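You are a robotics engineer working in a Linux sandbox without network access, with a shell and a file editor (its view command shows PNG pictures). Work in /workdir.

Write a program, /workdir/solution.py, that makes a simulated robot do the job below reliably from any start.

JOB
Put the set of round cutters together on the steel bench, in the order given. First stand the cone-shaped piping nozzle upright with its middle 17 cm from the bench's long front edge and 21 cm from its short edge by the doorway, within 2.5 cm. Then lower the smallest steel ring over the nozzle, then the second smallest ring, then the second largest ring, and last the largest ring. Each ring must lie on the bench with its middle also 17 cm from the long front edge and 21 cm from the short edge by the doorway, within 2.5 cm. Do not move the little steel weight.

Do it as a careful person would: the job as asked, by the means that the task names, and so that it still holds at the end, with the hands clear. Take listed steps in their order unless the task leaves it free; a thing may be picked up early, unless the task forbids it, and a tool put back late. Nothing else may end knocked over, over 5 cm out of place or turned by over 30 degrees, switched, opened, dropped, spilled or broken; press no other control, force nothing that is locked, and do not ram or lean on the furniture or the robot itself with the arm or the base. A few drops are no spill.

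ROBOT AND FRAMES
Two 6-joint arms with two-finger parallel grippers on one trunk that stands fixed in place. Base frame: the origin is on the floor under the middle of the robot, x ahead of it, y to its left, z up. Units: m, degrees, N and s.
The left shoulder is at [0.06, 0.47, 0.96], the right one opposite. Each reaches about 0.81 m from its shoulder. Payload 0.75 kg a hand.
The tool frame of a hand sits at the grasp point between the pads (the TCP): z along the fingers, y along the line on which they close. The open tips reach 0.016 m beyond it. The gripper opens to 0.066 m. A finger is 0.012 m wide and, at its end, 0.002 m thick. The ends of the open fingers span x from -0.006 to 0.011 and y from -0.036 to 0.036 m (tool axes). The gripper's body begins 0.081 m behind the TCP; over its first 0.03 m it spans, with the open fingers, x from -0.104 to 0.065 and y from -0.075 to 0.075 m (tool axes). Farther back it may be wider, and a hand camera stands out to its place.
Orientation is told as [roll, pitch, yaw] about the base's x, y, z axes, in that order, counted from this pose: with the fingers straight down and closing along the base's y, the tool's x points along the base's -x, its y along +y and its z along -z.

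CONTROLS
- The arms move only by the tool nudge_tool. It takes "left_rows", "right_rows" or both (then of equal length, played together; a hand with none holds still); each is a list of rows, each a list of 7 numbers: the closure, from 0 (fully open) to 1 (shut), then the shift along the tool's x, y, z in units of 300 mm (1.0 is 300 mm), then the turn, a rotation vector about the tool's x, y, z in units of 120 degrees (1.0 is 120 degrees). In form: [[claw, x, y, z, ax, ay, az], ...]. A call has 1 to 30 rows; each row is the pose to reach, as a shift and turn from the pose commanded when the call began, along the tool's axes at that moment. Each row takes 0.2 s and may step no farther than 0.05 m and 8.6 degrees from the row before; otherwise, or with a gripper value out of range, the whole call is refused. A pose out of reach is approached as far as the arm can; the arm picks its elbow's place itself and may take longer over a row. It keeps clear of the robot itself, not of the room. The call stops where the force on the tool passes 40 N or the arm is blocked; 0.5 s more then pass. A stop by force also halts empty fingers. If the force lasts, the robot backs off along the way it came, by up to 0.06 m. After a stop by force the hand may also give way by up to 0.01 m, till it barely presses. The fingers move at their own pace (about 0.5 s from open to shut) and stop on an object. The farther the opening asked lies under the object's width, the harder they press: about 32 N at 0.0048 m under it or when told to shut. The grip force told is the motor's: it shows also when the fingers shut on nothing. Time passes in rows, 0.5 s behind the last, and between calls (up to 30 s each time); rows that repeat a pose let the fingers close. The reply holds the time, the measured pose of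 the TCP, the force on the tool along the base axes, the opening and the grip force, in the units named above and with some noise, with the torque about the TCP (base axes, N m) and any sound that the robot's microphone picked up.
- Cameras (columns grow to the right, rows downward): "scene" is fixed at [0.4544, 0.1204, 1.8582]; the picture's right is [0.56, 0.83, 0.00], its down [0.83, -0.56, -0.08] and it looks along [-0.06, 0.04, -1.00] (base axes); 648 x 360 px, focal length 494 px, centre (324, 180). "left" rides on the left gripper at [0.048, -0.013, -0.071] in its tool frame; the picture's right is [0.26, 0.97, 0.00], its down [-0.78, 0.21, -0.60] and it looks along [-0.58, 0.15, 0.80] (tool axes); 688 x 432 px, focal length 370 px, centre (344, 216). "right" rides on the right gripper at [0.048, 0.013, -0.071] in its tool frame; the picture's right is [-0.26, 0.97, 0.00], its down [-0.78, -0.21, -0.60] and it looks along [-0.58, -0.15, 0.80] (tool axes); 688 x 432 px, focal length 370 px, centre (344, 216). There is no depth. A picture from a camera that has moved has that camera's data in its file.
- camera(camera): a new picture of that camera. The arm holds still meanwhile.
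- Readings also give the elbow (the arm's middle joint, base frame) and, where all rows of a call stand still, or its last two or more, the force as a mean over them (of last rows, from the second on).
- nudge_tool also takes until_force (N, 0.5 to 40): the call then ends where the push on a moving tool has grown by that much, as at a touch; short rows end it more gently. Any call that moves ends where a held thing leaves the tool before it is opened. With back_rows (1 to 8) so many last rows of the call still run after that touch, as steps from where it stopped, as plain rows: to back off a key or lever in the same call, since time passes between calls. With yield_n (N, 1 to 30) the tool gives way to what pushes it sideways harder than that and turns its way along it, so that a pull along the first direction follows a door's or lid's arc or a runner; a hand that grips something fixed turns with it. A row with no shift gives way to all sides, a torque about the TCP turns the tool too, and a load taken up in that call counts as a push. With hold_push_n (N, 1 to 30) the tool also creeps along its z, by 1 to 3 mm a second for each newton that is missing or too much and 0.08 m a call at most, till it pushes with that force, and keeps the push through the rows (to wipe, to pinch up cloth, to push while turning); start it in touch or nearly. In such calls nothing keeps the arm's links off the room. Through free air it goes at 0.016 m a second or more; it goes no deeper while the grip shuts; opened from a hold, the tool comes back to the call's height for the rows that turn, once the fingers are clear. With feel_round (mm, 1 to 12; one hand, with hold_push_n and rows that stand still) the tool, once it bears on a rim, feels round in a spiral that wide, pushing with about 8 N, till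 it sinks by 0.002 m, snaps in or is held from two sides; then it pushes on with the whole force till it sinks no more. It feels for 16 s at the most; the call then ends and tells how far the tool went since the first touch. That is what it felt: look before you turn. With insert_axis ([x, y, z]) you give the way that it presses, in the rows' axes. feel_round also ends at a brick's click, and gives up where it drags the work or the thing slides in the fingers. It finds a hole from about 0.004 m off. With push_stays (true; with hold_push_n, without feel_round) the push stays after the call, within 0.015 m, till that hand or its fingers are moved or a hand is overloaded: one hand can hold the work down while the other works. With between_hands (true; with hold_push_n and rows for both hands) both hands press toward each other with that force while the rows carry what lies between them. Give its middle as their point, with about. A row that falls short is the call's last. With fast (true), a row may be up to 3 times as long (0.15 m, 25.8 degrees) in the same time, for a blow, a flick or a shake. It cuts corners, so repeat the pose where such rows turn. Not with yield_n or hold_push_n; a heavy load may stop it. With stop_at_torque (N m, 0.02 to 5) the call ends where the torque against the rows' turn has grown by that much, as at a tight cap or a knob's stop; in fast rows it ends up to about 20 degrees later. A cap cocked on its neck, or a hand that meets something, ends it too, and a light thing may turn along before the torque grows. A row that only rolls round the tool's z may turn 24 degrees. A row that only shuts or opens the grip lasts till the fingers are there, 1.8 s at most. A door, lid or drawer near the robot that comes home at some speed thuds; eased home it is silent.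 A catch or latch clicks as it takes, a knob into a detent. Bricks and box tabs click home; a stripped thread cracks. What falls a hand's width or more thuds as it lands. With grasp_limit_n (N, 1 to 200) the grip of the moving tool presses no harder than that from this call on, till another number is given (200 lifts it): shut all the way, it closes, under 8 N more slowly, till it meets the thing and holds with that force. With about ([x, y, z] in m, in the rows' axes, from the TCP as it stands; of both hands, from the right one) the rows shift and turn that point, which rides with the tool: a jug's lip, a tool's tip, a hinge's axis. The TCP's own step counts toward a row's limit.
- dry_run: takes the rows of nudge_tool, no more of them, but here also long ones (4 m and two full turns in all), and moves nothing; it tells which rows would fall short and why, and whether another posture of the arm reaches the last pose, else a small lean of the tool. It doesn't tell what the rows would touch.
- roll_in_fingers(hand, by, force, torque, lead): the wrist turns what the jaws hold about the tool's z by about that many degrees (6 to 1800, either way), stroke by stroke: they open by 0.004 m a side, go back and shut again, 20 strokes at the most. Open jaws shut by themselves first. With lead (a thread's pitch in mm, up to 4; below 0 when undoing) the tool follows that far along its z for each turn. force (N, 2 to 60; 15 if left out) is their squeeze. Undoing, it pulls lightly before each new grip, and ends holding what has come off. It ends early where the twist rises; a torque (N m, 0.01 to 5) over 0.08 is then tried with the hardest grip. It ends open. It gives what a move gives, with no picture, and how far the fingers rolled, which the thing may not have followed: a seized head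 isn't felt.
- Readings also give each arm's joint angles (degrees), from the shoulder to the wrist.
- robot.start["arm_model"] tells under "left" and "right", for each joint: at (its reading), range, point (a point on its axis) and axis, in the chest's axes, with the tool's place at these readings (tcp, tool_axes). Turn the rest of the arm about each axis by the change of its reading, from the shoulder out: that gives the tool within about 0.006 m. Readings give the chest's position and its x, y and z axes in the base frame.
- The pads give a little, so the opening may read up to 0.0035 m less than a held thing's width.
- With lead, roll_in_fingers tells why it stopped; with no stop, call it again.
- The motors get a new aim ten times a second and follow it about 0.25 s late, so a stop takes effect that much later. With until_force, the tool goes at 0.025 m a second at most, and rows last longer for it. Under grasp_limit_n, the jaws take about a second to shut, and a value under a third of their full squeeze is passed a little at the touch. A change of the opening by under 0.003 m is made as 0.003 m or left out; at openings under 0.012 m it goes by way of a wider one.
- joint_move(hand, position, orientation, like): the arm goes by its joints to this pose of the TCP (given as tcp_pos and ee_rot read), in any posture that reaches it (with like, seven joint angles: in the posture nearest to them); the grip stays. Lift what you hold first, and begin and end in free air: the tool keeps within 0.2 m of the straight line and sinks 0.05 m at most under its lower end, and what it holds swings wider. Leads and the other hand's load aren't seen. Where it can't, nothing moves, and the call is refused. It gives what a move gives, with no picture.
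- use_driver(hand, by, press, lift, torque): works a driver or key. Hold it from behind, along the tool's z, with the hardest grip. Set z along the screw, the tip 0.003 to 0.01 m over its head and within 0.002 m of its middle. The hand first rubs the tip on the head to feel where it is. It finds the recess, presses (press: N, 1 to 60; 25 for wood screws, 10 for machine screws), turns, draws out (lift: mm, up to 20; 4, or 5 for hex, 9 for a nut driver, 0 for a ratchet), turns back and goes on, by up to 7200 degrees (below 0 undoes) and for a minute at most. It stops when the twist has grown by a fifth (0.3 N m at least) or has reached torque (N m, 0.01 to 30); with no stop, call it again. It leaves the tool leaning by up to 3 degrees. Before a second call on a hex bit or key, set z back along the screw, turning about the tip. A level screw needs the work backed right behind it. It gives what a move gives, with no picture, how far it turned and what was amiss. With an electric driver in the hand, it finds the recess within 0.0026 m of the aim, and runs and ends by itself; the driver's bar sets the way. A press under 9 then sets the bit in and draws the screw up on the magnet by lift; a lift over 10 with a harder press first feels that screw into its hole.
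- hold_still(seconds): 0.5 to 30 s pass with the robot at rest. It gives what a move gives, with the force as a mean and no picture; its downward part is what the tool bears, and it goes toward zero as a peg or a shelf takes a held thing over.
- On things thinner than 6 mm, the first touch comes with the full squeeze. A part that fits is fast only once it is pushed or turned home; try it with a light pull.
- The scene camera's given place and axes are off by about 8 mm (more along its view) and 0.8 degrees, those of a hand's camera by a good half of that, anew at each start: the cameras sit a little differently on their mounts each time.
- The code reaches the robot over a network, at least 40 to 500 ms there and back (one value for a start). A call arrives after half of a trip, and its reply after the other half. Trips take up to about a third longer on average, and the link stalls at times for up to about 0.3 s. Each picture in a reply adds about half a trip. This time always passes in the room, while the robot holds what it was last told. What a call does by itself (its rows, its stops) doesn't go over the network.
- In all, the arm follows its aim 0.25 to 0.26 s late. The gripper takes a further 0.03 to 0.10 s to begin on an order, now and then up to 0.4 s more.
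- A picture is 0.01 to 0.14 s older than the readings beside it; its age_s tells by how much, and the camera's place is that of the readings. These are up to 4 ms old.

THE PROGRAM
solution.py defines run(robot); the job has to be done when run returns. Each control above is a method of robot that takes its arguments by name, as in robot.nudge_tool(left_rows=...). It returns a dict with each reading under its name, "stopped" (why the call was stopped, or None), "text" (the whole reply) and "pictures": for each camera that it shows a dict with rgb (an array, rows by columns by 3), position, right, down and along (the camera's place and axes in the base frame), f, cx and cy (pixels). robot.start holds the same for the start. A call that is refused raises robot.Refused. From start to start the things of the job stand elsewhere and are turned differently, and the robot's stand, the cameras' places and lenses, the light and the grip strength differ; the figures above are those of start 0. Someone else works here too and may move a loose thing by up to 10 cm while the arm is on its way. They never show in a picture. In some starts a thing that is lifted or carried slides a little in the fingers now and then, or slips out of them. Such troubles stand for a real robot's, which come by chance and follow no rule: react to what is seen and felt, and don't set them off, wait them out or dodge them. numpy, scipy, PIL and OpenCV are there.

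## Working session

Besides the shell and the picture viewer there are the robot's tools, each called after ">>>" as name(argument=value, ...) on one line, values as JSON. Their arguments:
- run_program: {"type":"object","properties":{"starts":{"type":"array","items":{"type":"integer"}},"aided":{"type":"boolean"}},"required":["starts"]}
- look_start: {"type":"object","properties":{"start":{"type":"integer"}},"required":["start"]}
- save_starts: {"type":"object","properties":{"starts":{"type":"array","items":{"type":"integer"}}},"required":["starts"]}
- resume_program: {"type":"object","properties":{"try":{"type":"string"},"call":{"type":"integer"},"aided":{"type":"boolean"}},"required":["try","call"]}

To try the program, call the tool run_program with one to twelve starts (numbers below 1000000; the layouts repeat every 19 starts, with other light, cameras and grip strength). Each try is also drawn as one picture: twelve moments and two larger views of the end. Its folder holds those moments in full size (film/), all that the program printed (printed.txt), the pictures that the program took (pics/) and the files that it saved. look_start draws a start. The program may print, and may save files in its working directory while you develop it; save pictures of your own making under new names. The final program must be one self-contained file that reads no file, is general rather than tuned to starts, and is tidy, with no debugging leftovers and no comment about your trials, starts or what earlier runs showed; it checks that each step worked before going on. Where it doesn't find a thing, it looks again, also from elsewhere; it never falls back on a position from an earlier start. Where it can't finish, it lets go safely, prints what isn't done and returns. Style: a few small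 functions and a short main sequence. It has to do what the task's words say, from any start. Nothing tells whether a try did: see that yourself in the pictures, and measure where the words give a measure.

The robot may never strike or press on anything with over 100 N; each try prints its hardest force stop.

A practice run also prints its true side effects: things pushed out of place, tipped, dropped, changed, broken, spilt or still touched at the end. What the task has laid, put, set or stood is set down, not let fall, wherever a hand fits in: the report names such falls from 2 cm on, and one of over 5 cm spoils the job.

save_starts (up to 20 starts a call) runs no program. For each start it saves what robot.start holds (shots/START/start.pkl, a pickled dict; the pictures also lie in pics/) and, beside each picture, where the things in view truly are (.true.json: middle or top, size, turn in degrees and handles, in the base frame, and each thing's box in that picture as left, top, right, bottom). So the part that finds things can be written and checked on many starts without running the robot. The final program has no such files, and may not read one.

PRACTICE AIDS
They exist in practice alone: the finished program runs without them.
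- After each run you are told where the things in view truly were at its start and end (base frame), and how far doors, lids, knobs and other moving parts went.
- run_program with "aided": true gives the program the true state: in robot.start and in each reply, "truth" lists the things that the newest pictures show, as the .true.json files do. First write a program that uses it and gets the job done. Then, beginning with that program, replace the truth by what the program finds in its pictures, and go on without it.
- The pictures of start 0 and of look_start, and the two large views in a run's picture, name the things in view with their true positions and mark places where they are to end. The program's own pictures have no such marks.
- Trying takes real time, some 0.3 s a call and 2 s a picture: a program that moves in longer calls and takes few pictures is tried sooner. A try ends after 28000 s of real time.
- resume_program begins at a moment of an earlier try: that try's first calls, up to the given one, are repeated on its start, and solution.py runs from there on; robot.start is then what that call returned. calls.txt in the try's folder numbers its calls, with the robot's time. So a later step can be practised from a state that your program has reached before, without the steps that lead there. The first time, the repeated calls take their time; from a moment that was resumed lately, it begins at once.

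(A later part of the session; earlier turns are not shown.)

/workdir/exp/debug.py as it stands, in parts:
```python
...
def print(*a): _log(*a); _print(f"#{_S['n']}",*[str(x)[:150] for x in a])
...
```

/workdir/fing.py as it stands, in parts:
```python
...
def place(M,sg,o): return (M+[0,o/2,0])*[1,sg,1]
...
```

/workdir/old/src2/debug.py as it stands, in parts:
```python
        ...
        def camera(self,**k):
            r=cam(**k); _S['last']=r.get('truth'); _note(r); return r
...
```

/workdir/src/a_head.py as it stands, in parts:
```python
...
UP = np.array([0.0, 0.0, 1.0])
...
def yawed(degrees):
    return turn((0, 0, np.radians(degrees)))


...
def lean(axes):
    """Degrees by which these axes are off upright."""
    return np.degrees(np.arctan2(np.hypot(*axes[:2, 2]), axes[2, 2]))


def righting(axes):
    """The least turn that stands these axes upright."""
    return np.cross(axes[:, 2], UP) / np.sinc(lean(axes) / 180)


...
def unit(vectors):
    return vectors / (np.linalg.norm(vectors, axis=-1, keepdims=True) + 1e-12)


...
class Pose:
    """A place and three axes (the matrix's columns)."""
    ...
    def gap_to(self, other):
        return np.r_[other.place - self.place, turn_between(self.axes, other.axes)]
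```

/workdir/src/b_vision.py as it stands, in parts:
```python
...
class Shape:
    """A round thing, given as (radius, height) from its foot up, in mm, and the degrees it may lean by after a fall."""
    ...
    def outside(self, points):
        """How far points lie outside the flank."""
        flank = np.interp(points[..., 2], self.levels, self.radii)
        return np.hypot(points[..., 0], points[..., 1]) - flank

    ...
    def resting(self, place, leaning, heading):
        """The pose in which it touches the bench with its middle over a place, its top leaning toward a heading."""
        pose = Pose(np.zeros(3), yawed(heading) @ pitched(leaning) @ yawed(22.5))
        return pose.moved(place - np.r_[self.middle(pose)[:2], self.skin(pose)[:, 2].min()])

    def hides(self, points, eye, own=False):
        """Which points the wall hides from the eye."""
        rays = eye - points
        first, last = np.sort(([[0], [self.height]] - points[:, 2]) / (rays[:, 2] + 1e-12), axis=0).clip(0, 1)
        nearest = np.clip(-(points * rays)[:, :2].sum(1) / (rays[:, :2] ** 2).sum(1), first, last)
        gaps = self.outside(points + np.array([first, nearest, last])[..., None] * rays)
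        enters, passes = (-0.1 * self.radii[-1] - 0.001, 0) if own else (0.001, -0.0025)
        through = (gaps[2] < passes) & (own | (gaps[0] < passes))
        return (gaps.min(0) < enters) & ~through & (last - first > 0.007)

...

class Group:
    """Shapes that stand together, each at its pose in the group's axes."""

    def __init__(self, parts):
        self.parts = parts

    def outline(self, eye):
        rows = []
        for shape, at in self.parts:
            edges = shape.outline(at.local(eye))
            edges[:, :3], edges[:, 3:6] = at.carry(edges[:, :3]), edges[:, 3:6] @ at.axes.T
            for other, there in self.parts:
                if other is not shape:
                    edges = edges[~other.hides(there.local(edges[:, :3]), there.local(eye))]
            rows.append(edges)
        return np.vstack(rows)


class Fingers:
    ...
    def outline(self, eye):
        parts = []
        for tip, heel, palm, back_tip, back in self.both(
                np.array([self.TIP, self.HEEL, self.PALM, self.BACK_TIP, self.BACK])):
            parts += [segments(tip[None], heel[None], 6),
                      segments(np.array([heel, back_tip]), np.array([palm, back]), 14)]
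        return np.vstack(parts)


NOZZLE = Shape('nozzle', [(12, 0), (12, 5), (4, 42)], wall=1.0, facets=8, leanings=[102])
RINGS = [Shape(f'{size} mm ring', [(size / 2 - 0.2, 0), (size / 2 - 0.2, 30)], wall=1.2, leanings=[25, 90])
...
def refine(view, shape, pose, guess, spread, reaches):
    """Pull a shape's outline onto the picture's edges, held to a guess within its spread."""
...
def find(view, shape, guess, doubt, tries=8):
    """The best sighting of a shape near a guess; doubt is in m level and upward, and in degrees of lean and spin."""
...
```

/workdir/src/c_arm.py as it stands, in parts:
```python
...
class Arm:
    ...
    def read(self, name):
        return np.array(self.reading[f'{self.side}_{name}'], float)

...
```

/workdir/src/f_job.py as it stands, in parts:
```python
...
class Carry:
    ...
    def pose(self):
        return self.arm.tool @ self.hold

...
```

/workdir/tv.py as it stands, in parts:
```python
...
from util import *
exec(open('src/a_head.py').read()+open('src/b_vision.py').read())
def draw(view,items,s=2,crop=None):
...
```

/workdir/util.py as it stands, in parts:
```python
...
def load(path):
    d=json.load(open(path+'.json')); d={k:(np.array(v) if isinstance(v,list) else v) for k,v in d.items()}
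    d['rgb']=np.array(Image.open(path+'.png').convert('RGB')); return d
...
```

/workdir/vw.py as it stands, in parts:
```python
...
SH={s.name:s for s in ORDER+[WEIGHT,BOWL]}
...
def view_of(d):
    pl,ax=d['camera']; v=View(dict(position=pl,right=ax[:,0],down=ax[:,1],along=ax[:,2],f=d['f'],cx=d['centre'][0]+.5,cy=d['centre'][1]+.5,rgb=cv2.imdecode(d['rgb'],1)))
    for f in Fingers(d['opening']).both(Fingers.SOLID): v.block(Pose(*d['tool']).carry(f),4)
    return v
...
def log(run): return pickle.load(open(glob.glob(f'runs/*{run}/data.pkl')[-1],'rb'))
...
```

View /workdir/pics/a.png

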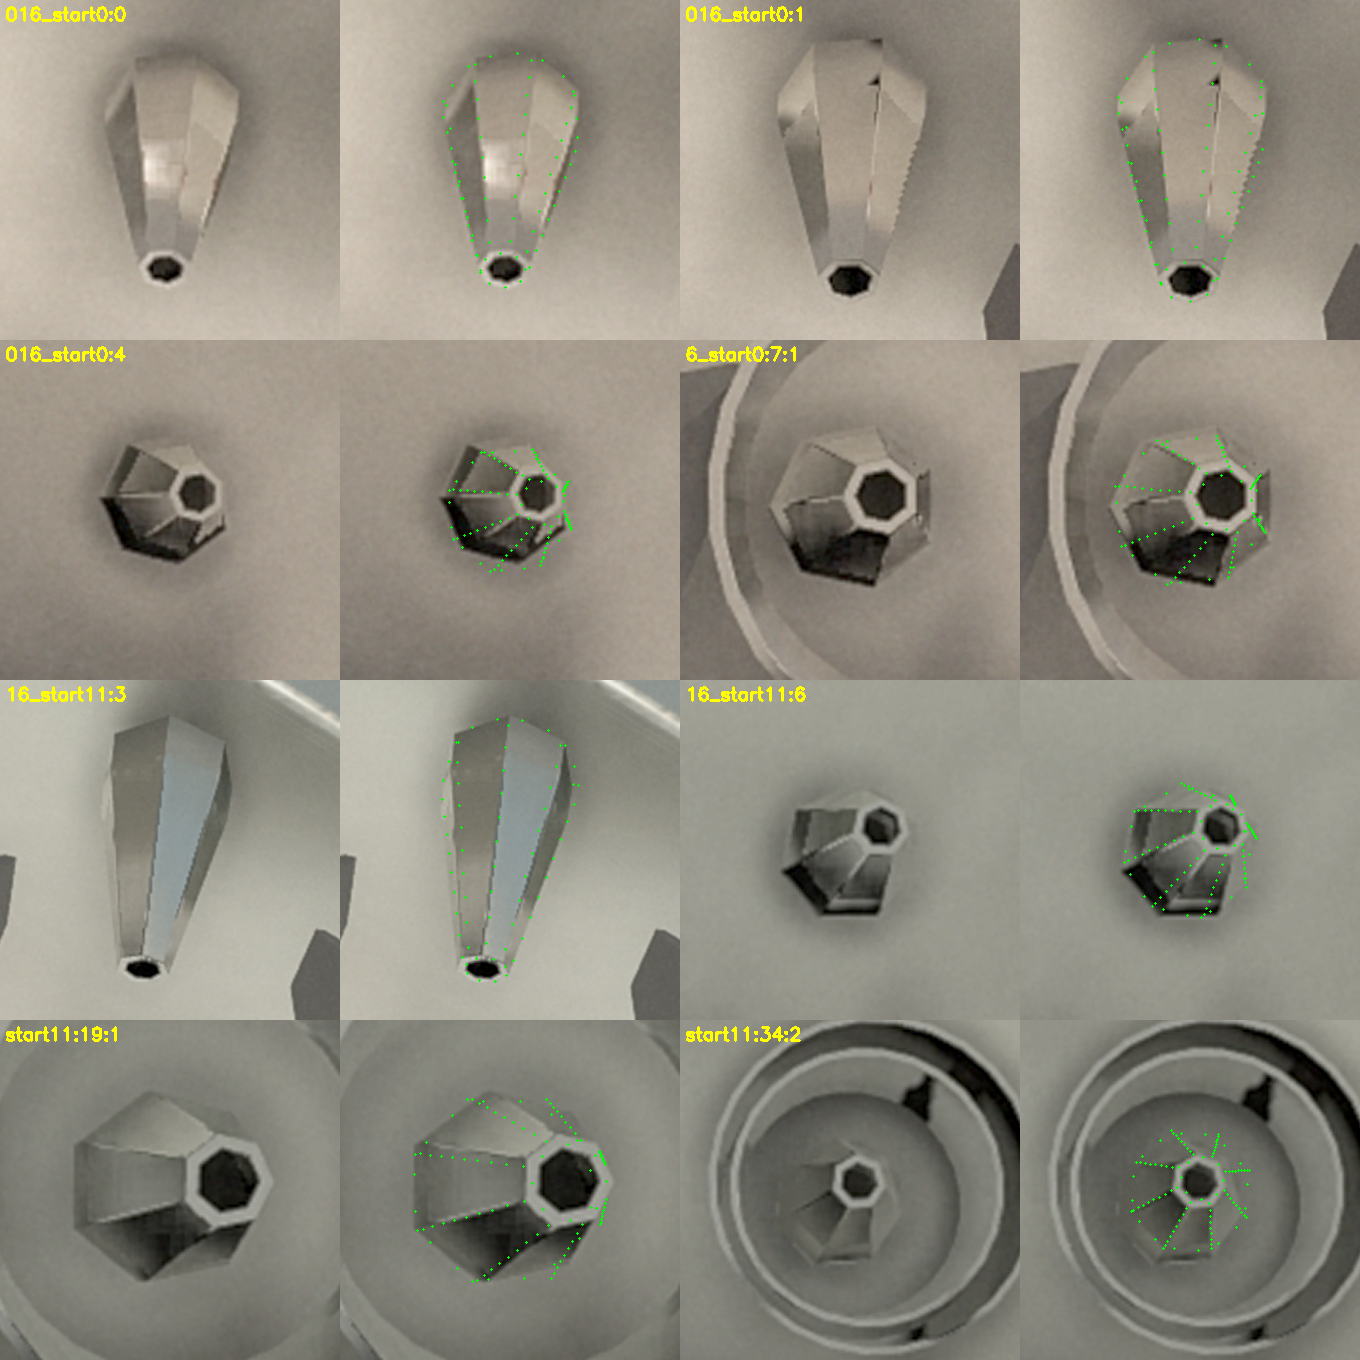

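```bash
cd /workdir && export OMP_NUM_THREADS=1 OPENBLAS_NUM_THREADS=1; cp -r src old/src3; python - <<'E'
import re
s=open('src/b_vision.py').read()
a=s.index('    def hides(self, points, eye, own=False):'); b=s.index('class Group:')
s=s[:a]+'''    def hides(self, points, eye):
        """Which points the wall hides from the eye."""
        rays = eye - points
        first, last = np.sort(([[0], [self.height]] - points[:, 2]) / (rays[:, 2] + 1e-12), axis=0).clip(0, 1)
        nearest = np.clip(-(points * rays)[:, :2].sum(1) / (rays[:, :2] ** 2).sum(1), first, last)
        gaps = self.outside(points + np.array([first, nearest, last])[..., None] * rays)
        return (gaps.min(0) < 0.001) & (np.maximum(gaps[0], gaps[2]) > -0.0025) & (last - first > 0.007)

    def outline(self, eye):
        """Points on the edges seen from the eye, their directions and half widths."""
        sides = self.facets or 48
        angles = np.arange(sides + 1) * 2 * np.pi / sides
        outward = np.c_[np.cos(angles), np.sin(angles), 0 * angles]
        loops = [outward * r + UP * z for r, z in zip(self.radii, self.levels)]
        facing = [(np.cross(np.diff(low, axis=0), (high - low)[1:]) * (eye - low[1:])).sum(1) > 0
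                  for low, high in zip(loops, loops[1:])]

        def rim(loop, drawn=np.s_[:], half_width=0.0):
            return segments(loop[:-1][drawn], loop[1:][drawn], eye, min(0.004, loop[0, 0] / 4.5), half_width)

        parts = [rim(loop, below != above) for loop, below, above in zip(loops[1:], facing, facing[1:])]
        for end, beyond in ((0, eye[2] < 0), (-1, eye[2] > self.height)):
            if beyond:
                parts.append(rim(loops[end] - outward * self.wall / 2, half_width=self.wall / 2))
                continue
            inside = rim(loops[end] - outward * self.wall, ~facing[end] & (self.wall > 0))
            exits = inside[:, :3] + (eye - inside[:, :3]) * self.height / (abs(eye[2] - self.levels[end]) + 1e-9)
            parts += [rim(loops[end], facing[end]), inside[self.outside(exits) < -self.wall - 0.001]]
        for low, high, faces in zip(loops, loops[1:], facing):
            drawn = faces | np.roll(faces, 1) if self.facets else faces != np.roll(faces, 1)
            parts.append(segments(low[:-1][drawn], high[:-1][drawn], eye, 0.0035))
        return np.vstack(parts)


def segments(starts, ends, eye, spacing, half_width=0.0):
    """Rows of (point, direction, half width) along straight edges, evenly spaced as the eye sees them."""
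    lengths = np.linalg.norm(np.cross(ends - starts, unit(eye - starts)), axis=1)
    marks = np.arange(spacing / 2, lengths.sum(), spacing)
    edge, shares = np.divmod(np.interp(marks, np.r_[0, lengths.cumsum()], np.arange(len(lengths) + 1)), 1)
    starts, ways = starts[edge.astype(int)], (ends - starts)[edge.astype(int)]
    return np.c_[starts + shares[:, None] * ways, unit(ways), np.full(len(marks), half_width)]


'''+s[b:]
s=s.replace('''            parts += [segments(tip[None], heel[None], 6),
                      segments(np.array([heel, back_tip]), np.array([palm, back]), 14)]
''','''            parts += [segments(tip[None], heel[None], eye, 0.0013),
                      segments(np.array([heel, back_tip]), np.array([palm, back]), eye, 0.002)]
''')
s=s.replace("[(12, 0), (12, 5), (4, 42)], wall=1.0, facets=8","[(12.3, 0), (12.3, 5), (4.2, 42)], wall=1.3, facets=7").replace("@ yawed(22.5))","@ yawed(0))")
open('src/b_vision.py','w').write(s)
E
cat > tn.py <<'E'
# refit all logged nozzle fits with the present model
from vw import *
import time
out=[]
for run in ['014_start0','015_start1','015_start11','015_start4','015_start9','016_start0','016_start11']:
    try: L=log(run)
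    except Exception as e: print(run,e); continue
    for i,d in enumerate(L):
        for k,f in enumerate(d['fits']):
            nz=f['shape']=='nozzle' or (not isinstance(f['shape'],str) and [n for n,_ in f['shape']]==['nozzle'])
            if not nz or f.get('by') in('is_weight','seek'): continue
            v=view_of(d); v.screens=[(SH[n],Pose(*q)) for n,q in f['screens']]
            doubt=tuple(f['doubt'][:3])+(20,)
            t=time.time(); r=find(v,NOZZLE,Pose(*f['guess']),doubt); g=Pose(*f['guess']).gap_to(r.pose)
            ray=unit(v.camera.place-r.pose.place)
            print(run,i,k,f.get('by'),'old %.2f new %.2f share %.2f'%(f['support'],r.support,r.share),'d',(g[:3]*1000).round(1),'lean %.1f'%lean(r.pose.axes),'view %.0f'%np.degrees(np.arccos(ray[2])),'%.1fs'%(time.time()-t))
            out.append((run,i,k,r.pose.place,r.pose.axes,r.support))
pickle.dump(out,open('exp/noz.pkl','wb'))
E
python tn.py
```

```text
014_start0 0 0 inspect old 0.60 new 0.59 share 1.00 d [ 1.7 -4.  -0. ] lean 0.0 view 29 0.2s
014_start0 1 0 take old 0.51 new 0.61 share 1.00 d [ 2.7  0.9 -1.5] lean 0.0 view 28 0.2s
014_start0 2 0 check old 0.48 new 0.67 share 0.89 d [ 1.6  0.1 -4.8] lean 0.5 view 32 0.1s
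014_start0 3 0 check old 0.49 new 0.53 share 0.87 d [ 0.7 -0.8 -1.2] lean 0.1 view 30 0.1s
014_start0 4 0 inspect old 0.54 new 0.59 share 1.00 d [12.3 -3.3 -1.3] lean 0.0 view 54 0.2s
014_start0 7 0 inspect old 0.62 new 0.66 share 1.00 d [9.8 8.1 0.4] lean 0.0 view 70 0.2s
014_start0 10 0 inspect old 0.55 new 0.64 share 1.00 d [13.1  7.5  8.3] lean 0.0 view 74 0.2s
014_start0 15 1 lower_over old 0.61 new 0.73 share 0.38 d [-3.2 -3.5 -0.4] lean 0.0 view 48 0.2s
014_start0 16 1 lower_over old 0.58 new 0.63 share 0.25 d [-0.3 -0.1 -0.3] lean 1.3 view 50 0.2s
014_start0 17 1 read_nest old 0.58 new 0.72 share 0.70 d [ 0.8 -0.1 -0.9] lean 0.7 view 34 0.1s
014_start0 24 2 read_nest old 0.50 new 0.67 share 0.65 d [ 0.6  0.6 -0.2] lean 3.9 view 39 0.1s
015_start1 0 0 inspect old 0.60 new 0.55 share 1.00 d [27.9 -2.5 -5.3] lean 0.0 view 32 0.2s
015_start1 1 0 take old 0.54 new 0.64 share 1.00 d [ 1.6  1.6 -2.2] lean 0.0 view 25 0.2s
015_start1 2 0 check old 0.43 new 0.51 share 0.80 d [ 1.8 -0.2 -4.1] lean 0.1 view 30 0.2s
015_start1 3 0 check old 0.52 new 0.60 share 0.80 d [ 1.1  0.2 -2.1] lean 0.4 view 27 0.2s
015_start1 4 0 inspect old 0.55 new 0.70 share 1.00 d [-1.6 -8.3 -5. ] lean 0.0 view 39 0.2s
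015_start1 9 1 lower_over old 0.15 new 0.19 share 0.41 d [ 6.7 -1.8  6.5] lean 0.0 view 36 0.2s
015_start1 10 0 inspect old 0.55 new 0.53 share 1.00 d [46.7 -4.7 11.5] lean 0.0 view 50 0.2s
015_start1 15 1 lower_over old 0.03 new 0.02 share 0.28 d [ 0.5 -0.7  0.4] lean 0.0 view 32 0.2s
015_start1 16 0 inspect old 0.55 new 0.68 share 1.00 d [-0.1 -2.2 -7.7] lean 0.0 view 37 0.2s
015_start1 21 1 lower_over old 0.34 new 0.48 share 0.24 d [ 4.2 -1.1  0.3] lean 0.0 view 33 0.2s
015_start1 22 0 inspect old 0.55 new 0.63 share 1.00 d [-1.3 -3.3 -1.3] lean 0.0 view 38 0.2s
015_start1 27 1 lower_over old 0.15 new 0.20 share 0.39 d [ 3.9 -3.5  6.2] lean 0.0 view 36 0.2s
015_start1 28 0 inspect old 0.57 new 0.62 share 1.00 d [-0.5 -3.7 -1.1] lean 0.0 view 38 0.2s
015_start1 33 1 lower_over old 0.14 new 0.20 share 0.33 d [ 2.5 -5.7  6.3] lean 0.0 view 36 0.2s
015_start1 34 0 inspect old 0.57 new 0.72 share 1.00 d [-1.9 -3.  -1.3] lean 0.0 view 38 0.2s
015_start1 39 1 lower_over old 0.02 new 0.02 share 0.34 d [-0.2  0.1 -0.1] lean 0.0 view 32 0.2s
015_start1 40 0 inspect old 0.58 new 0.69 share 1.00 d [ 0.6 -2.1 -1.7] lean 0.0 view 38 0.2s
015_start1 45 1 lower_over old 0.35 new 0.53 share 0.27 d [ 3.3 -0.4 -0.3] lean 0.0 view 33 0.2s
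015_start1 46 0 inspect old 0.54 new 0.68 share 1.00 d [-1.5 -2.4 -1. ] lean 0.0 view 38 0.2s
015_start1 51 1 lower_over old 0.39 new 0.51 share 0.25 d [4.3 0.  0.9] lean 0.0 view 34 0.2s
015_start1 52 0 inspect old 0.57 new 0.68 share 1.00 d [-1.7 -2.1 -1.1] lean 0.0 view 42 0.2s
015_start1 57 1 lower_over old 0.39 new 0.55 share 0.31 d [ 4.8  1.5 -0.4] lean 0.0 view 35 0.2s
015_start11 0 0 inspect old 0.64 new 0.70 share 1.00 d [ 0.1 -2.7 -3.6] lean 0.0 view 46 0.2s
015_start11 1 0 take old 0.62 new 0.72 share 1.00 d [ 3.  -1.2 -0.5] lean 0.0 view 47 0.2s
015_start11 2 0 check old 0.59 new 0.70 share 0.81 d [ 4.9 -1.3 -1.9] lean 0.1 view 51 0.2s
015_start11 3 0 check old 0.57 new 0.65 share 0.82 d [ 1.1 -0.8 -1.3] lean 0.3 view 51 0.1s
015_start11 4 0 inspect old 0.57 new 0.72 share 1.00 d [ 1.  -3.  -6.2] lean 0.0 view 56 0.2s
015_start11 9 1 lower_over old 0.47 new 0.65 share 0.24 d [0.2 2.9 4.3] lean 0.0 view 46 0.2s
015_start11 10 1 lower_over old 0.48 new 0.45 share 0.25 d [ 1.5 -1.5 -1.7] lean 0.0 view 46 0.2s
015_start11 11 1 lower_over old 0.49 new 0.51 share 0.25 d [ 1.4 -0.7 -1.3] lean 0.9 view 46 0.2s
015_start11 12 1 lower_over old 0.51 new 0.56 share 0.26 d [ 1.2 -0.1  0.3] lean 0.8 view 46 0.2s
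015_start11 13 1 lower_over old 0.55 new 0.59 share 0.25 d [ 1.4 -0.  -1.3] lean 1.3 view 46 0.2s
015_start11 14 1 read_nest old 0.62 new 0.68 share 0.52 d [-1.7 -0.1 -2.9] lean 0.7 view 50 0.2s
015_start11 21 1 read_nest old 0.62 new 0.72 share 0.54 d [-2.5  0.3 -2. ] lean 1.0 view 51 0.2s
015_start11 27 1 read_nest old 0.66 new 0.70 share 0.54 d [-2.5  0.1 -2.5] lean 0.4 view 50 0.2s
015_start11 30 1 read_nest old 0.65 new 0.73 share 0.56 d [-2.   0.  -2.6] lean 0.8 view 48 0.2s
015_start11 33 1 read_nest old 0.66 new 0.73 share 0.56 d [-2.4  0.4 -1.5] lean 1.6 view 48 0.1s
015_start11 41 2 read_nest old 0.58 new 0.74 share 0.52 d [-1.3  2.9 -1. ] lean 4.6 view 48 0.2s
015_start11 47 2 read_nest old 0.61 new 0.72 share 0.50 d [-1.1  4.  -1.9] lean 4.6 view 48 0.1s
015_start11 53 2 read_nest old 0.61 new 0.79 share 0.54 d [-2.5  1.2 -0.8] lean 4.0 view 48 0.2s
015_start4 0 0 inspect old 0.70 new 0.74 share 1.00 d [ 4.9  0.9 -3.8] lean 0.0 view 66 0.2s
015_start4 1 0 take old 0.67 new 0.67 share 1.00 d [ 1.  -0.5 -0.4] lean 0.0 view 65 0.1s
015_start4 2 0 check old 0.30 new 0.35 share 0.46 d [ 0.1  3.  -7.6] lean 0.3 view 64 0.2s
015_start4 3 0 inspect old 0.62 new 0.70 share 1.00 d [3.6 5.4 9.2] lean 0.0 view 70 0.2s
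015_start4 4 0 take old 0.63 new 0.71 share 1.00 d [ 2.9  0.5 -1.4] lean 0.0 view 65 0.1s
015_start4 5 0 check old 0.31 new 0.25 share 0.42 d [-3.3  6.1 -1.4] lean 0.2 view 68 0.2s
015_start4 6 0 inspect old 0.70 new 0.74 share 1.00 d [11.  -5.2 -4.8] lean 0.0 view 67 0.2s
015_start4 7 0 take old 0.64 new 0.68 share 1.00 d [ 3.4 -3.8 -3.3] lean 0.0 view 65 0.1s
015_start4 8 0 check old 0.19 new 0.37 share 0.51 d [-5.6  3.8 -9.1] lean 0.4 view 62 0.2s
015_start4 9 0 inspect old 0.55 new 0.72 share 1.00 d [ 1.   3.8 -0.7] lean 0.0 view 72 0.2s
015_start4 10 0 take old 0.56 new 0.68 share 1.00 d [ 1.3 -0.5 -0.3] lean 0.0 view 70 0.1s
015_start4 11 0 check old 0.23 new 0.39 share 0.32 d [ 3.1 -0.3 10.1] lean 0.1 view 77 0.2s
015_start9 0 0 inspect old 0.61 new 0.72 share 1.00 d [ 1.6 12.6 -3.3] lean 0.0 view 32 0.2s
015_start9 1 0 take old 0.55 new 0.70 share 1.00 d [ 2.2  1.9 -3. ] lean 0.0 view 30 0.2s
015_start9 2 0 check old 0.60 new 0.67 share 0.89 d [ 2.3 -1.  -1.3] lean 0.2 view 34 0.2s
015_start9 3 0 check old 0.68 new 0.72 share 0.89 d [ 0.9  0.4 -1.2] lean 1.1 view 33 0.2s
015_start9 4 0 inspect old 0.65 new 0.68 share 1.00 d [-4.2 -2.4 -4.5] lean 0.0 view 34 0.2s
015_start9 8 0 inspect old 0.65 new 0.70 share 1.00 d [ 3.   1.6 -5.3] lean 0.0 view 18 0.2s
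015_start9 11 0 inspect old 0.66 new 0.65 share 1.00 d [  5.6  -6.7 -16.3] lean 0.0 view 25 0.2s
015_start9 16 1 lower_over old 0.61 new 0.73 share 0.34 d [ 1.5 -3.1  0.5] lean 0.0 view 21 0.2s
015_start9 17 1 lower_over old 0.70 new 0.61 share 0.48 d [ 0.4  0.8 -0.2] lean 0.6 view 21 0.2s
015_start9 18 1 read_nest old 0.53 new 0.71 share 1.00 d [ 2.5 -1.6 -3.3] lean 1.1 view 16 0.2s
015_start9 26 2 read_nest old 0.62 new 0.67 share 0.62 d [-8.1 -2.1 -2.8] lean 4.0 view 17 0.2s
015_start9 32 2 read_nest old 0.53 new 0.62 share 0.85 d [-0.5 -3.4  0.2] lean 2.3 view 22 0.2s
015_start9 38 2 read_nest old 0.43 new 0.39 share 0.89 d [-4.   3.8 -0.3] lean 3.1 view 18 0.2s
015_start9 46 3 read_nest old 0.51 new 0.47 share 0.97 d [-4.2  1.3  0.3] lean 10.7 view 22 0.2s
015_start9 51 3 read_nest old 0.56 new 0.57 share 0.91 d [6.5 6.5 5.2] lean 2.9 view 33 0.2s
016_start0 0 0 inspect old 0.64 new 0.73 share 1.00 d [ 3.7 -5.4 -0.8] lean 2.2 view 35 0.2s
016_start0 1 0 take old 0.55 new 0.66 share 1.00 d [ 4.1  0.9 -2.4] lean 1.4 view 29 0.2s
016_start0 2 0 check old 0.57 new 0.71 share 0.86 d [ 1.5 -0.1 -2. ] lean 1.1 view 34 0.2s
016_start0 4 0 read_nest old 0.45 new 0.72 share 1.00 d [-0.6 -3.1 -5.5] lean 2.7 view 7 0.2s
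016_start0 7 1 lower_over old 0.42 new 0.75 share 1.00 d [2.3 3.8 3.9] lean 0.9 view 5 0.2s
016_start0 9 0 read_nest old 0.45 new 0.72 share 1.00 d [-2.5 -2.8 -7.1] lean 2.3 view 7 0.2s
016_start0 12 0 read_nest old 0.42 new 0.71 share 1.00 d [ -6.6   2.9 -10.8] lean 2.3 view 3 0.2s
016_start0 15 1 lower_over old 0.35 new 0.64 share 0.95 d [10.4  2.3 -7.1] lean 2.7 view 7 0.2s
016_start0 17 0 read_nest old 0.45 new 0.71 share 1.00 d [ -2.3  -0.8 -11.2] lean 2.6 view 4 0.2s
016_start0 20 1 lower_over old 0.42 new 0.66 share 1.00 d [-1.1  5.2 -4.2] lean 3.6 view 5 0.2s
016_start0 22 0 read_nest old 0.44 new 0.68 share 1.00 d [ -9.1  -3.2 -12.4] lean 5.6 view 5 0.2s
016_start0 25 1 lower_over old 0.30 new 0.44 share 1.00 d [7.2 4.3 0.4] lean 4.7 view 6 0.2s
016_start0 28 0 read_nest old 0.51 new 0.69 share 1.00 d [17.   8.7 -5.7] lean 2.6 view 11 0.2s
016_start0 31 1 lower_over old 0.35 new 0.69 share 1.00 d [ 2.7 -0.7 -1.4] lean 1.6 view 7 0.2s
016_start0 33 0 read_nest old 0.38 new 0.67 share 1.00 d [ -7.2  -0.2 -10.9] lean 1.6 view 4 0.2s
016_start0 34 0 read_nest old 0.35 new 0.60 share 1.00 d [-6.9 -0.2 -8.1] lean 2.1 view 2 0.2s
016_start0 35 0 inspect old 0.56 new 0.68 share 1.00 d [-2.9  0.1 -3.7] lean 1.9 view 33 0.2s
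016_start0 36 0 take old 0.45 new 0.63 share 1.00 d [0.7 1.5 1.3] lean 1.7 view 29 0.2s
016_start0 37 0 check old 0.58 new 0.69 share 0.89 d [-0.4 -1.7  0.7] lean 0.9 view 34 0.2s
016_start0 39 0 read_nest old 0.38 new 0.63 share 1.00 d [ -6.9   3.1 -11.4] lean 2.9 view 3 0.2s
016_start0 40 0 read_nest old 0.36 new 0.62 share 1.00 d [ -6.    4.6 -10.3] lean 2.7 view 4 0.2s
016_start0 41 0 inspect old 0.58 new 0.72 share 1.00 d [-4.   0.6 -6.2] lean 3.3 view 32 0.2s
016_start0 42 0 take old 0.48 new 0.64 share 1.00 d [ 4.1 -0.7 -3.4] lean 2.1 view 30 0.2s
016_start0 43 0 check old 0.60 new 0.73 share 0.86 d [ 1.6 -1.6 -1.7] lean 1.2 view 34 0.2s
016_start0 45 0 read_nest old 0.38 new 0.66 share 1.00 d [ -8.1   1.2 -10.8] lean 1.5 view 3 0.2s
016_start0 46 0 read_nest old 0.34 new 0.61 share 1.00 d [-4.7  1.7 -6.8] lean 0.9 view 4 0.2s
016_start0 47 0 inspect old 0.47 new 0.53 share 1.00 d [-8.8  0.5 -1.9] lean 0.5 view 32 0.2s
016_start0 48 0 take old 0.45 new 0.54 share 1.00 d [1.  0.7 0.3] lean 0.2 view 29 0.2s
016_start0 49 0 check old 0.61 new 0.65 share 0.88 d [ 0.4  0.8 -0.1] lean 1.2 view 34 0.2s
016_start0 51 0 read_nest old 0.37 new 0.65 share 1.00 d [ -2.8   0.9 -11.3] lean 1.9 view 4 0.2s
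016_start0 52 0 read_nest old 0.35 new 0.67 share 1.00 d [ 6.8 -0.4 -7. ] lean 2.8 view 2 0.2s
016_start0 53 0 inspect old 0.66 new 0.82 share 1.00 d [ 0.9 -1.4 -4.5] lean 1.9 view 33 0.2s
016_start0 54 0 take old 0.58 new 0.74 share 1.00 d [ 1.8  1.2 -2.2] lean 1.1 view 28 0.2s
016_start0 55 0 check old 0.64 new 0.81 share 0.81 d [ 1.1 -2.1 -2.7] lean 0.9 view 35 0.2s
016_start0 57 0 read_nest old 0.39 new 0.65 share 1.00 d [ -8.    0.8 -12.3] lean 1.8 view 4 0.2s
016_start0 58 0 read_nest old 0.39 new 0.64 share 1.00 d [-6.6  1.  -9.6] lean 1.4 view 3 0.2s
016_start11 0 0 inspect old 0.72 new 0.76 share 1.00 d [ 1.7 -3.5 -6.4] lean 4.1 view 47 0.2s
016_start11 1 0 take old 0.02 new 0.14 share 1.00 d [ 3.4 -6.6 13.1] lean 1.5 view 48 0.2s
016_start11 2 0 inspect old 0.71 new 0.73 share 1.00 d [ 1.3 -1.  -2.4] lean 2.1 view 47 0.2s
016_start11 3 0 take old 0.64 new 0.73 share 1.00 d [ 1.4 -0.6 -1.7] lean 1.9 view 42 0.2s
016_start11 4 0 check old 0.62 new 0.73 share 0.84 d [ 2.4  0.  -0.4] lean 0.6 view 47 0.2s
016_start11 6 0 read_nest old 0.47 new 0.75 share 1.00 d [-3.7  0.9 -2. ] lean 0.8 view 9 0.2s
016_start11 9 2 lower_over old 0.64 new 0.74 share 0.32 d [-21.5 -18.8  -0.7] lean 0.7 view 16 0.2s
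016_start11 10 1 lower_over old 0.12 new 0.26 share 1.00 d [-10.6  -3.1   2.7] lean 2.3 view 11 0.2s
016_start11 11 0 inspect old 0.63 new 0.70 share 1.00 d [-0.5 -2.6  4.2] lean 0.9 view 50 0.2s
016_start11 12 0 take old 0.61 new 0.74 share 1.00 d [ 1.7 -1.5 -1.2] lean 1.7 view 42 0.2s
016_start11 13 0 check old 0.65 new 0.74 share 0.84 d [ 2.3 -1.6 -2. ] lean 2.4 view 47 0.2s
016_start11 15 0 read_nest old 0.48 new 0.71 share 1.00 d [-3.2 -0.2 -6.3] lean 1.9 view 9 0.2s
016_start11 18 1 lower_over old 0.44 new 0.74 share 1.00 d [ 1.2 -1.8 -6.6] lean 2.1 view 6 0.2s
016_start11 19 1 lower_over old 0.47 new 0.75 share 1.00 d [-0.9 -0.1 -5.4] lean 2.3 view 7 0.2s
016_start11 21 1 read_nest old 0.32 new 0.57 share 1.00 d [-1.1  1.9 -0.1] lean 0.8 view 5 0.1s
016_start11 22 1 read_nest old 0.37 new 0.59 share 1.00 d [-1.4  1.7 -0. ] lean 1.9 view 5 0.1s
016_start11 34 2 read_nest old 0.40 new 0.57 share 1.00 d [ 1.8  1.4 -0. ] lean 5.7 view 9 0.1s
016_start11 35 2 read_nest old 0.33 new 0.53 share 1.00 d [2.2 3.  0. ] lean 7.1 view 10 0.1s
016_start11 45 2 read_nest old 0.42 new 0.54 share 1.00 d [ 1.7  1.6 -0.1] lean 6.2 view 11 0.1s
016_start11 51 2 read_nest old 0.43 new 0.52 share 1.00 d [ 1.5  2.  -0.1] lean 5.0 view 10 0.1s
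016_start11 64 2 read_nest old 0.31 new 0.43 share 1.00 d [ 1.5  0.7 -0. ] lean 8.1 view 6 0.1s
016_start11 68 2 read_nest old 0.34 new 0.44 share 1.00 d [ 4.2 -3.7  0. ] lean 10.0 view 7 0.1s
016_start11 69 2 read_nest old 0.24 new 0.49 share 1.00 d [ 3.1  3.1 -0. ] lean 10.8 view 7 0.1s
016_start11 72 2 read_nest old 0.31 new 0.47 share 1.00 d [ 0.9 -0.9  0.1] lean 5.5 view 4 0.1s
016_start11 73 2 read_nest old 0.25 new 0.49 share 1.00 d [ 4.  -0.1  0. ] lean 3.6 view 7 0.1s
016_start11 86 3 read_nest old 0.42 new 0.77 share 1.00 d [ 0.2 -1.1 -0. ] lean 0.5 view 4 0.1s
016_start11 92 4 read_nest old 0.33 new 0.51 share 1.00 d [-1.  -1.3 -0.1] lean 4.6 view 5 0.1s
016_start11 93 4 read_nest old 0.35 new 0.42 share 1.00 d [-0.  -0.5 -0. ] lean 3.7 view 6 0.1s
016_start11 94 4 read_nest old 0.43 new 0.51 share 1.00 d [5.6 1.4 0. ] lean 6.8 view 3 0.1s
```

```bash
cd /workdir && export OMP_NUM_THREADS=1 OPENBLAS_NUM_THREADS=1; cat > tn2.py <<'E'
from vw import *
out=pickle.load(open('exp/noz.pkl','rb')); C={}; cases=[]
for run,i,k,pl,ax,sup in out:
    if sup<.6: continue
    L=C.setdefault(run,None) or log(run); C[run]=L; d=L[i]; f=d['fits'][k]
    if f['screens']: continue
    v=view_of(d); ray=unit(v.camera.place-pl); cases.append((v,Pose(pl,ax),np.degrees(np.arccos(ray[2]))))
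print(len(cases))
def ev(p):
    R,sk,rt,w=p; S=Shape('n',[(R,0),(R,sk),(rt,42)],wall=w,facets=7); sp=np.diag([.005,.005,.01,.1,.1,.2]); s=[]
    for v,pose,a in cases:
        r=refine(v,S,pose,pose,sp,(3,2,2,1.5,1.5)); s.append(r.support)
    s=np.array(s); top=np.array([c[2]<15 for c in cases]); return s[top].mean(),s[~top].mean()
p=np.array([12.3,5,4.2,1.3]); best=sum(ev(p)); print(p,ev(p))
for st in (1,.5):
  for it in range(2):
    for j,d in enumerate([.3,1,.2,.2]):
        for sg in (1,-1):
            while True:
                q=p.copy(); q[j]+=sg*d*st; e=ev(q)
                if sum(e)>best+1e-3: p,best=q,sum(e); print(p,np.round(e,3),flush=True)
                else: break
E
python tn2.py
```

```text
71
[12.3  5.   4.2  1.3] (np.float64(0.6849470777734041), np.float64(0.7173100185818387))
[12.   5.   4.2  1.3] [0.697 0.723]
[12.   5.   4.2  1.2] [0.699 0.725]
```

```bash
cd /workdir && export OMP_NUM_THREADS=1 OPENBLAS_NUM_THREADS=1; cat > tr2.py <<'E'
# refit standing rings; print the twist that each picture implies, against the told pose
from vw import *
run=sys.argv[1]; L=log(run)
for i,d in enumerate(L):
    f=d['fits'][0]
    if not isinstance(f['shape'],str) or f['by'] not in('inspect','take','read_nest') or f['support']<.3: continue
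    v=view_of(d); S=SH[f['shape']]; g=Pose(*f['pose'])
    r=find(v,S,g,(.004,.006,8,20 if S is NOZZLE else .01))
    ray=unit(v.camera.place-r.pose.place)
    print(i,f['shape'][:6],f['by'][:5],'sup %.2f>%.2f'%(f['support'],r.support),'right old',np.degrees(righting(g.axes))[:2].round(1),'new',np.degrees(righting(r.pose.axes))[:2].round(1),'dz %.1f'%((r.pose.place-g.place)[2]*1000),'z %.1f'%((r.pose.place[2]-.9)*1000),'view %.0f'%np.degrees(np.arccos(ray[2])))
E
python tr2.py 016_start11
```

```text
0 nozzle inspe sup 0.72>0.74 right old [-1.5  0.3] new [-3.  -2.9] dz -3.5 z -6.0 view 47
2 nozzle inspe sup 0.71>0.76 right old [-0.  -0.2] new [-1.3 -3.2] dz -3.3 z -5.1 view 47
3 nozzle take sup 0.64>0.74 right old [ 0.2 -0.5] new [-0.8 -2.6] dz -2.0 z -3.8 view 42
5 44 mm  inspe sup 0.71>0.80 right old [ 0.2 -1.2] new [-0.1 -0.4] dz 5.4 z -0.7 view 11
6 nozzle read_ sup 0.47>0.76 right old [0.8 1. ] new [0.4 0.7] dz -1.9 z -6.9 view 9
7 44 mm  take sup 0.69>0.79 right old [-1.2 -0. ] new [-0.7 -0.2] dz 3.1 z -1.4 view 11
11 nozzle inspe sup 0.63>0.70 right old [1.4 1.1] new [-0.1  0.4] dz -1.7 z -0.7 view 50
12 nozzle take sup 0.61>0.76 right old [0.7 0. ] new [-3.  -0.7] dz -3.3 z -2.7 view 42
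14 44 mm  inspe sup 0.72>0.82 right old [-2.9 -3. ] new [-1.5 -1.7] dz -0.2 z -2.2 view 9
15 nozzle read_ sup 0.48>0.72 right old [ 2.7 -0.3] new [1.6 1.2] dz -6.4 z -5.4 view 9
16 44 mm  take sup 0.70>0.80 right old [-1.5 -1.1] new [-1.1  1. ] dz -0.3 z -1.0 view 10
20 54 mm  inspe sup 0.78>0.84 right old [-0.8  3.3] new [0.6 1.6] dz 0.1 z 1.1 view 5
21 44 mm  read_ sup 0.81>0.84 right old [-0.5 -0.7] new [ 1.6 -1.3] dz -0.1 z 0.3 view 5
22 44 mm  read_ sup 0.71>0.81 right old [ 0.3 -1.9] new [ 2.  -0.5] dz -0.2 z 0.5 view 6
23 54 mm  take sup 0.69>0.82 right old [0.4 0.1] new [ 2. -1.] dz 0.0 z 0.3 view 8
33 64 mm  inspe sup 0.71>0.82 right old [ 0.4 -3. ] new [ 1.6 -0.9] dz -0.8 z 1.4 view 8
34 54 mm  read_ sup 0.87>0.91 right old [3.7 4.3] new [4.9 6.7] dz 7.6 z 1.6 view 10
35 54 mm  read_ sup 0.86>0.90 right old [-4.7  5.3] new [-6.8  9.6] dz -4.2 z -5.5 view 9
36 64 mm  take sup 0.73>0.75 right old [-2.9 -1.9] new [-3.  -1.4] dz 2.4 z -1.9 view 18
44 64 mm  inspe sup 0.77>0.86 right old [-0.4 -0.2] new [-0.1  0.3] dz 2.3 z 1.8 view 10
45 54 mm  read_ sup 0.84>0.89 right old [3.4 5.1] new [7.6 8.8] dz 0.7 z 0.2 view 12
46 64 mm  take sup 0.73>0.73 right old [-3.8 -3.9] new [-3.7 -3.9] dz 2.2 z -3.1 view 19
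50 64 mm  inspe sup 0.75>0.85 right old [-0.3 -0.2] new [-0.1 -0.2] dz 3.3 z 1.5 view 11
51 54 mm  read_ sup 0.86>0.87 right old [3.2 3.8] new [7.1 8.5] dz 1.4 z 0.8 view 11
52 64 mm  take sup 0.74>0.77 right old [-3.4 -3.2] new [-3.4 -3.2] dz 2.2 z -2.3 view 19
63 64 mm  inspe sup 0.75>0.86 right old [-2.9 -2.5] new [-0.1 -0.7] dz -1.1 z 1.2 view 7
64 54 mm  read_ sup 0.83>0.84 right old [6.8 4.3] new [9.4 6.2] dz 5.1 z 0.5 view 7
65 54 mm  read_ sup 0.84>0.84 right old [1.9 4.9] new [-2.1  9.9] dz 10.1 z -4.5 view 6
66 64 mm  take sup 0.73>0.79 right old [-3.9 -1.5] new [-4.3 -1.1] dz 2.4 z -2.4 view 14
67 64 mm  inspe sup 0.76>0.86 right old [-4.6 -3.5] new [-4.6 -1.2] dz -0.4 z 0.5 view 6
68 54 mm  read_ sup 0.88>0.90 right old [7.3 6.7] new [8.8 6.2] dz 7.0 z 2.1 view 6
69 54 mm  read_ sup 0.85>0.85 right old [-3.6 10.2] new [-2.8  8.2] dz -1.0 z -4.2 view 6
70 64 mm  take sup 0.59>0.73 right old [1.  0.5] new [-7.8 -3. ] dz 5.2 z -5.2 view 14
71 64 mm  inspe sup 0.74>0.84 right old [-8.6 -2.6] new [-8.1 -3.4] dz 2.9 z -2.6 view 4
72 54 mm  read_ sup 0.81>0.85 right old [ 5.5 -0. ] new [7.8 1.3] dz 7.6 z -0.2 view 5
73 54 mm  read_ sup 0.88>0.84 right old [0.3 3.6] new [-1.6  6.5] dz 10.9 z -1.9 view 7
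74 64 mm  take sup 0.69>0.85 right old [-2.8 -1.7] new [-5.   0.5] dz 4.2 z 2.3 view 9
85 74 mm  inspe sup 0.72>0.82 right old [-1.   1.6] new [-2.   2.1] dz 4.0 z 0.5 view 4
86 64 mm  read_ sup 0.84>0.89 right old [-0.5 -0.1] new [ 2.5 -3.8] dz 7.3 z -1.2 view 4
87 74 mm  take sup 0.67>0.74 right old [ 1.2 -1. ] new [-0.6  0.7] dz 2.9 z 1.3 view 9
92 74 mm  read_ sup 0.84>0.83 right old [ 0.8 -4.6] new [ -0.6 -15.5] dz -3.7 z -2.6 view 5
93 74 mm  read_ sup 0.85>0.87 right old [-3.7 -0.8] new [-4.   1.4] dz 4.6 z 6.2 view 6
94 74 mm  read_ sup 0.87>0.82 right old [-0.2 -6.8] new [ 2.5 -6.6] dz 1.1 z -1.5 view 5
```

```bash
cd /workdir && export OMP_NUM_THREADS=1 OPENBLAS_NUM_THREADS=1; sed -i 's/\[(12.3, 0), (12.3, 5), (4.2, 42)\], wall=1.3/[(12, 0), (12, 5), (4.2, 42)], wall=1.2/' src/b_vision.py; python vw.py 016_start11 45r 92r 39r 77r 88r 26r
```

```text
(no output)
```

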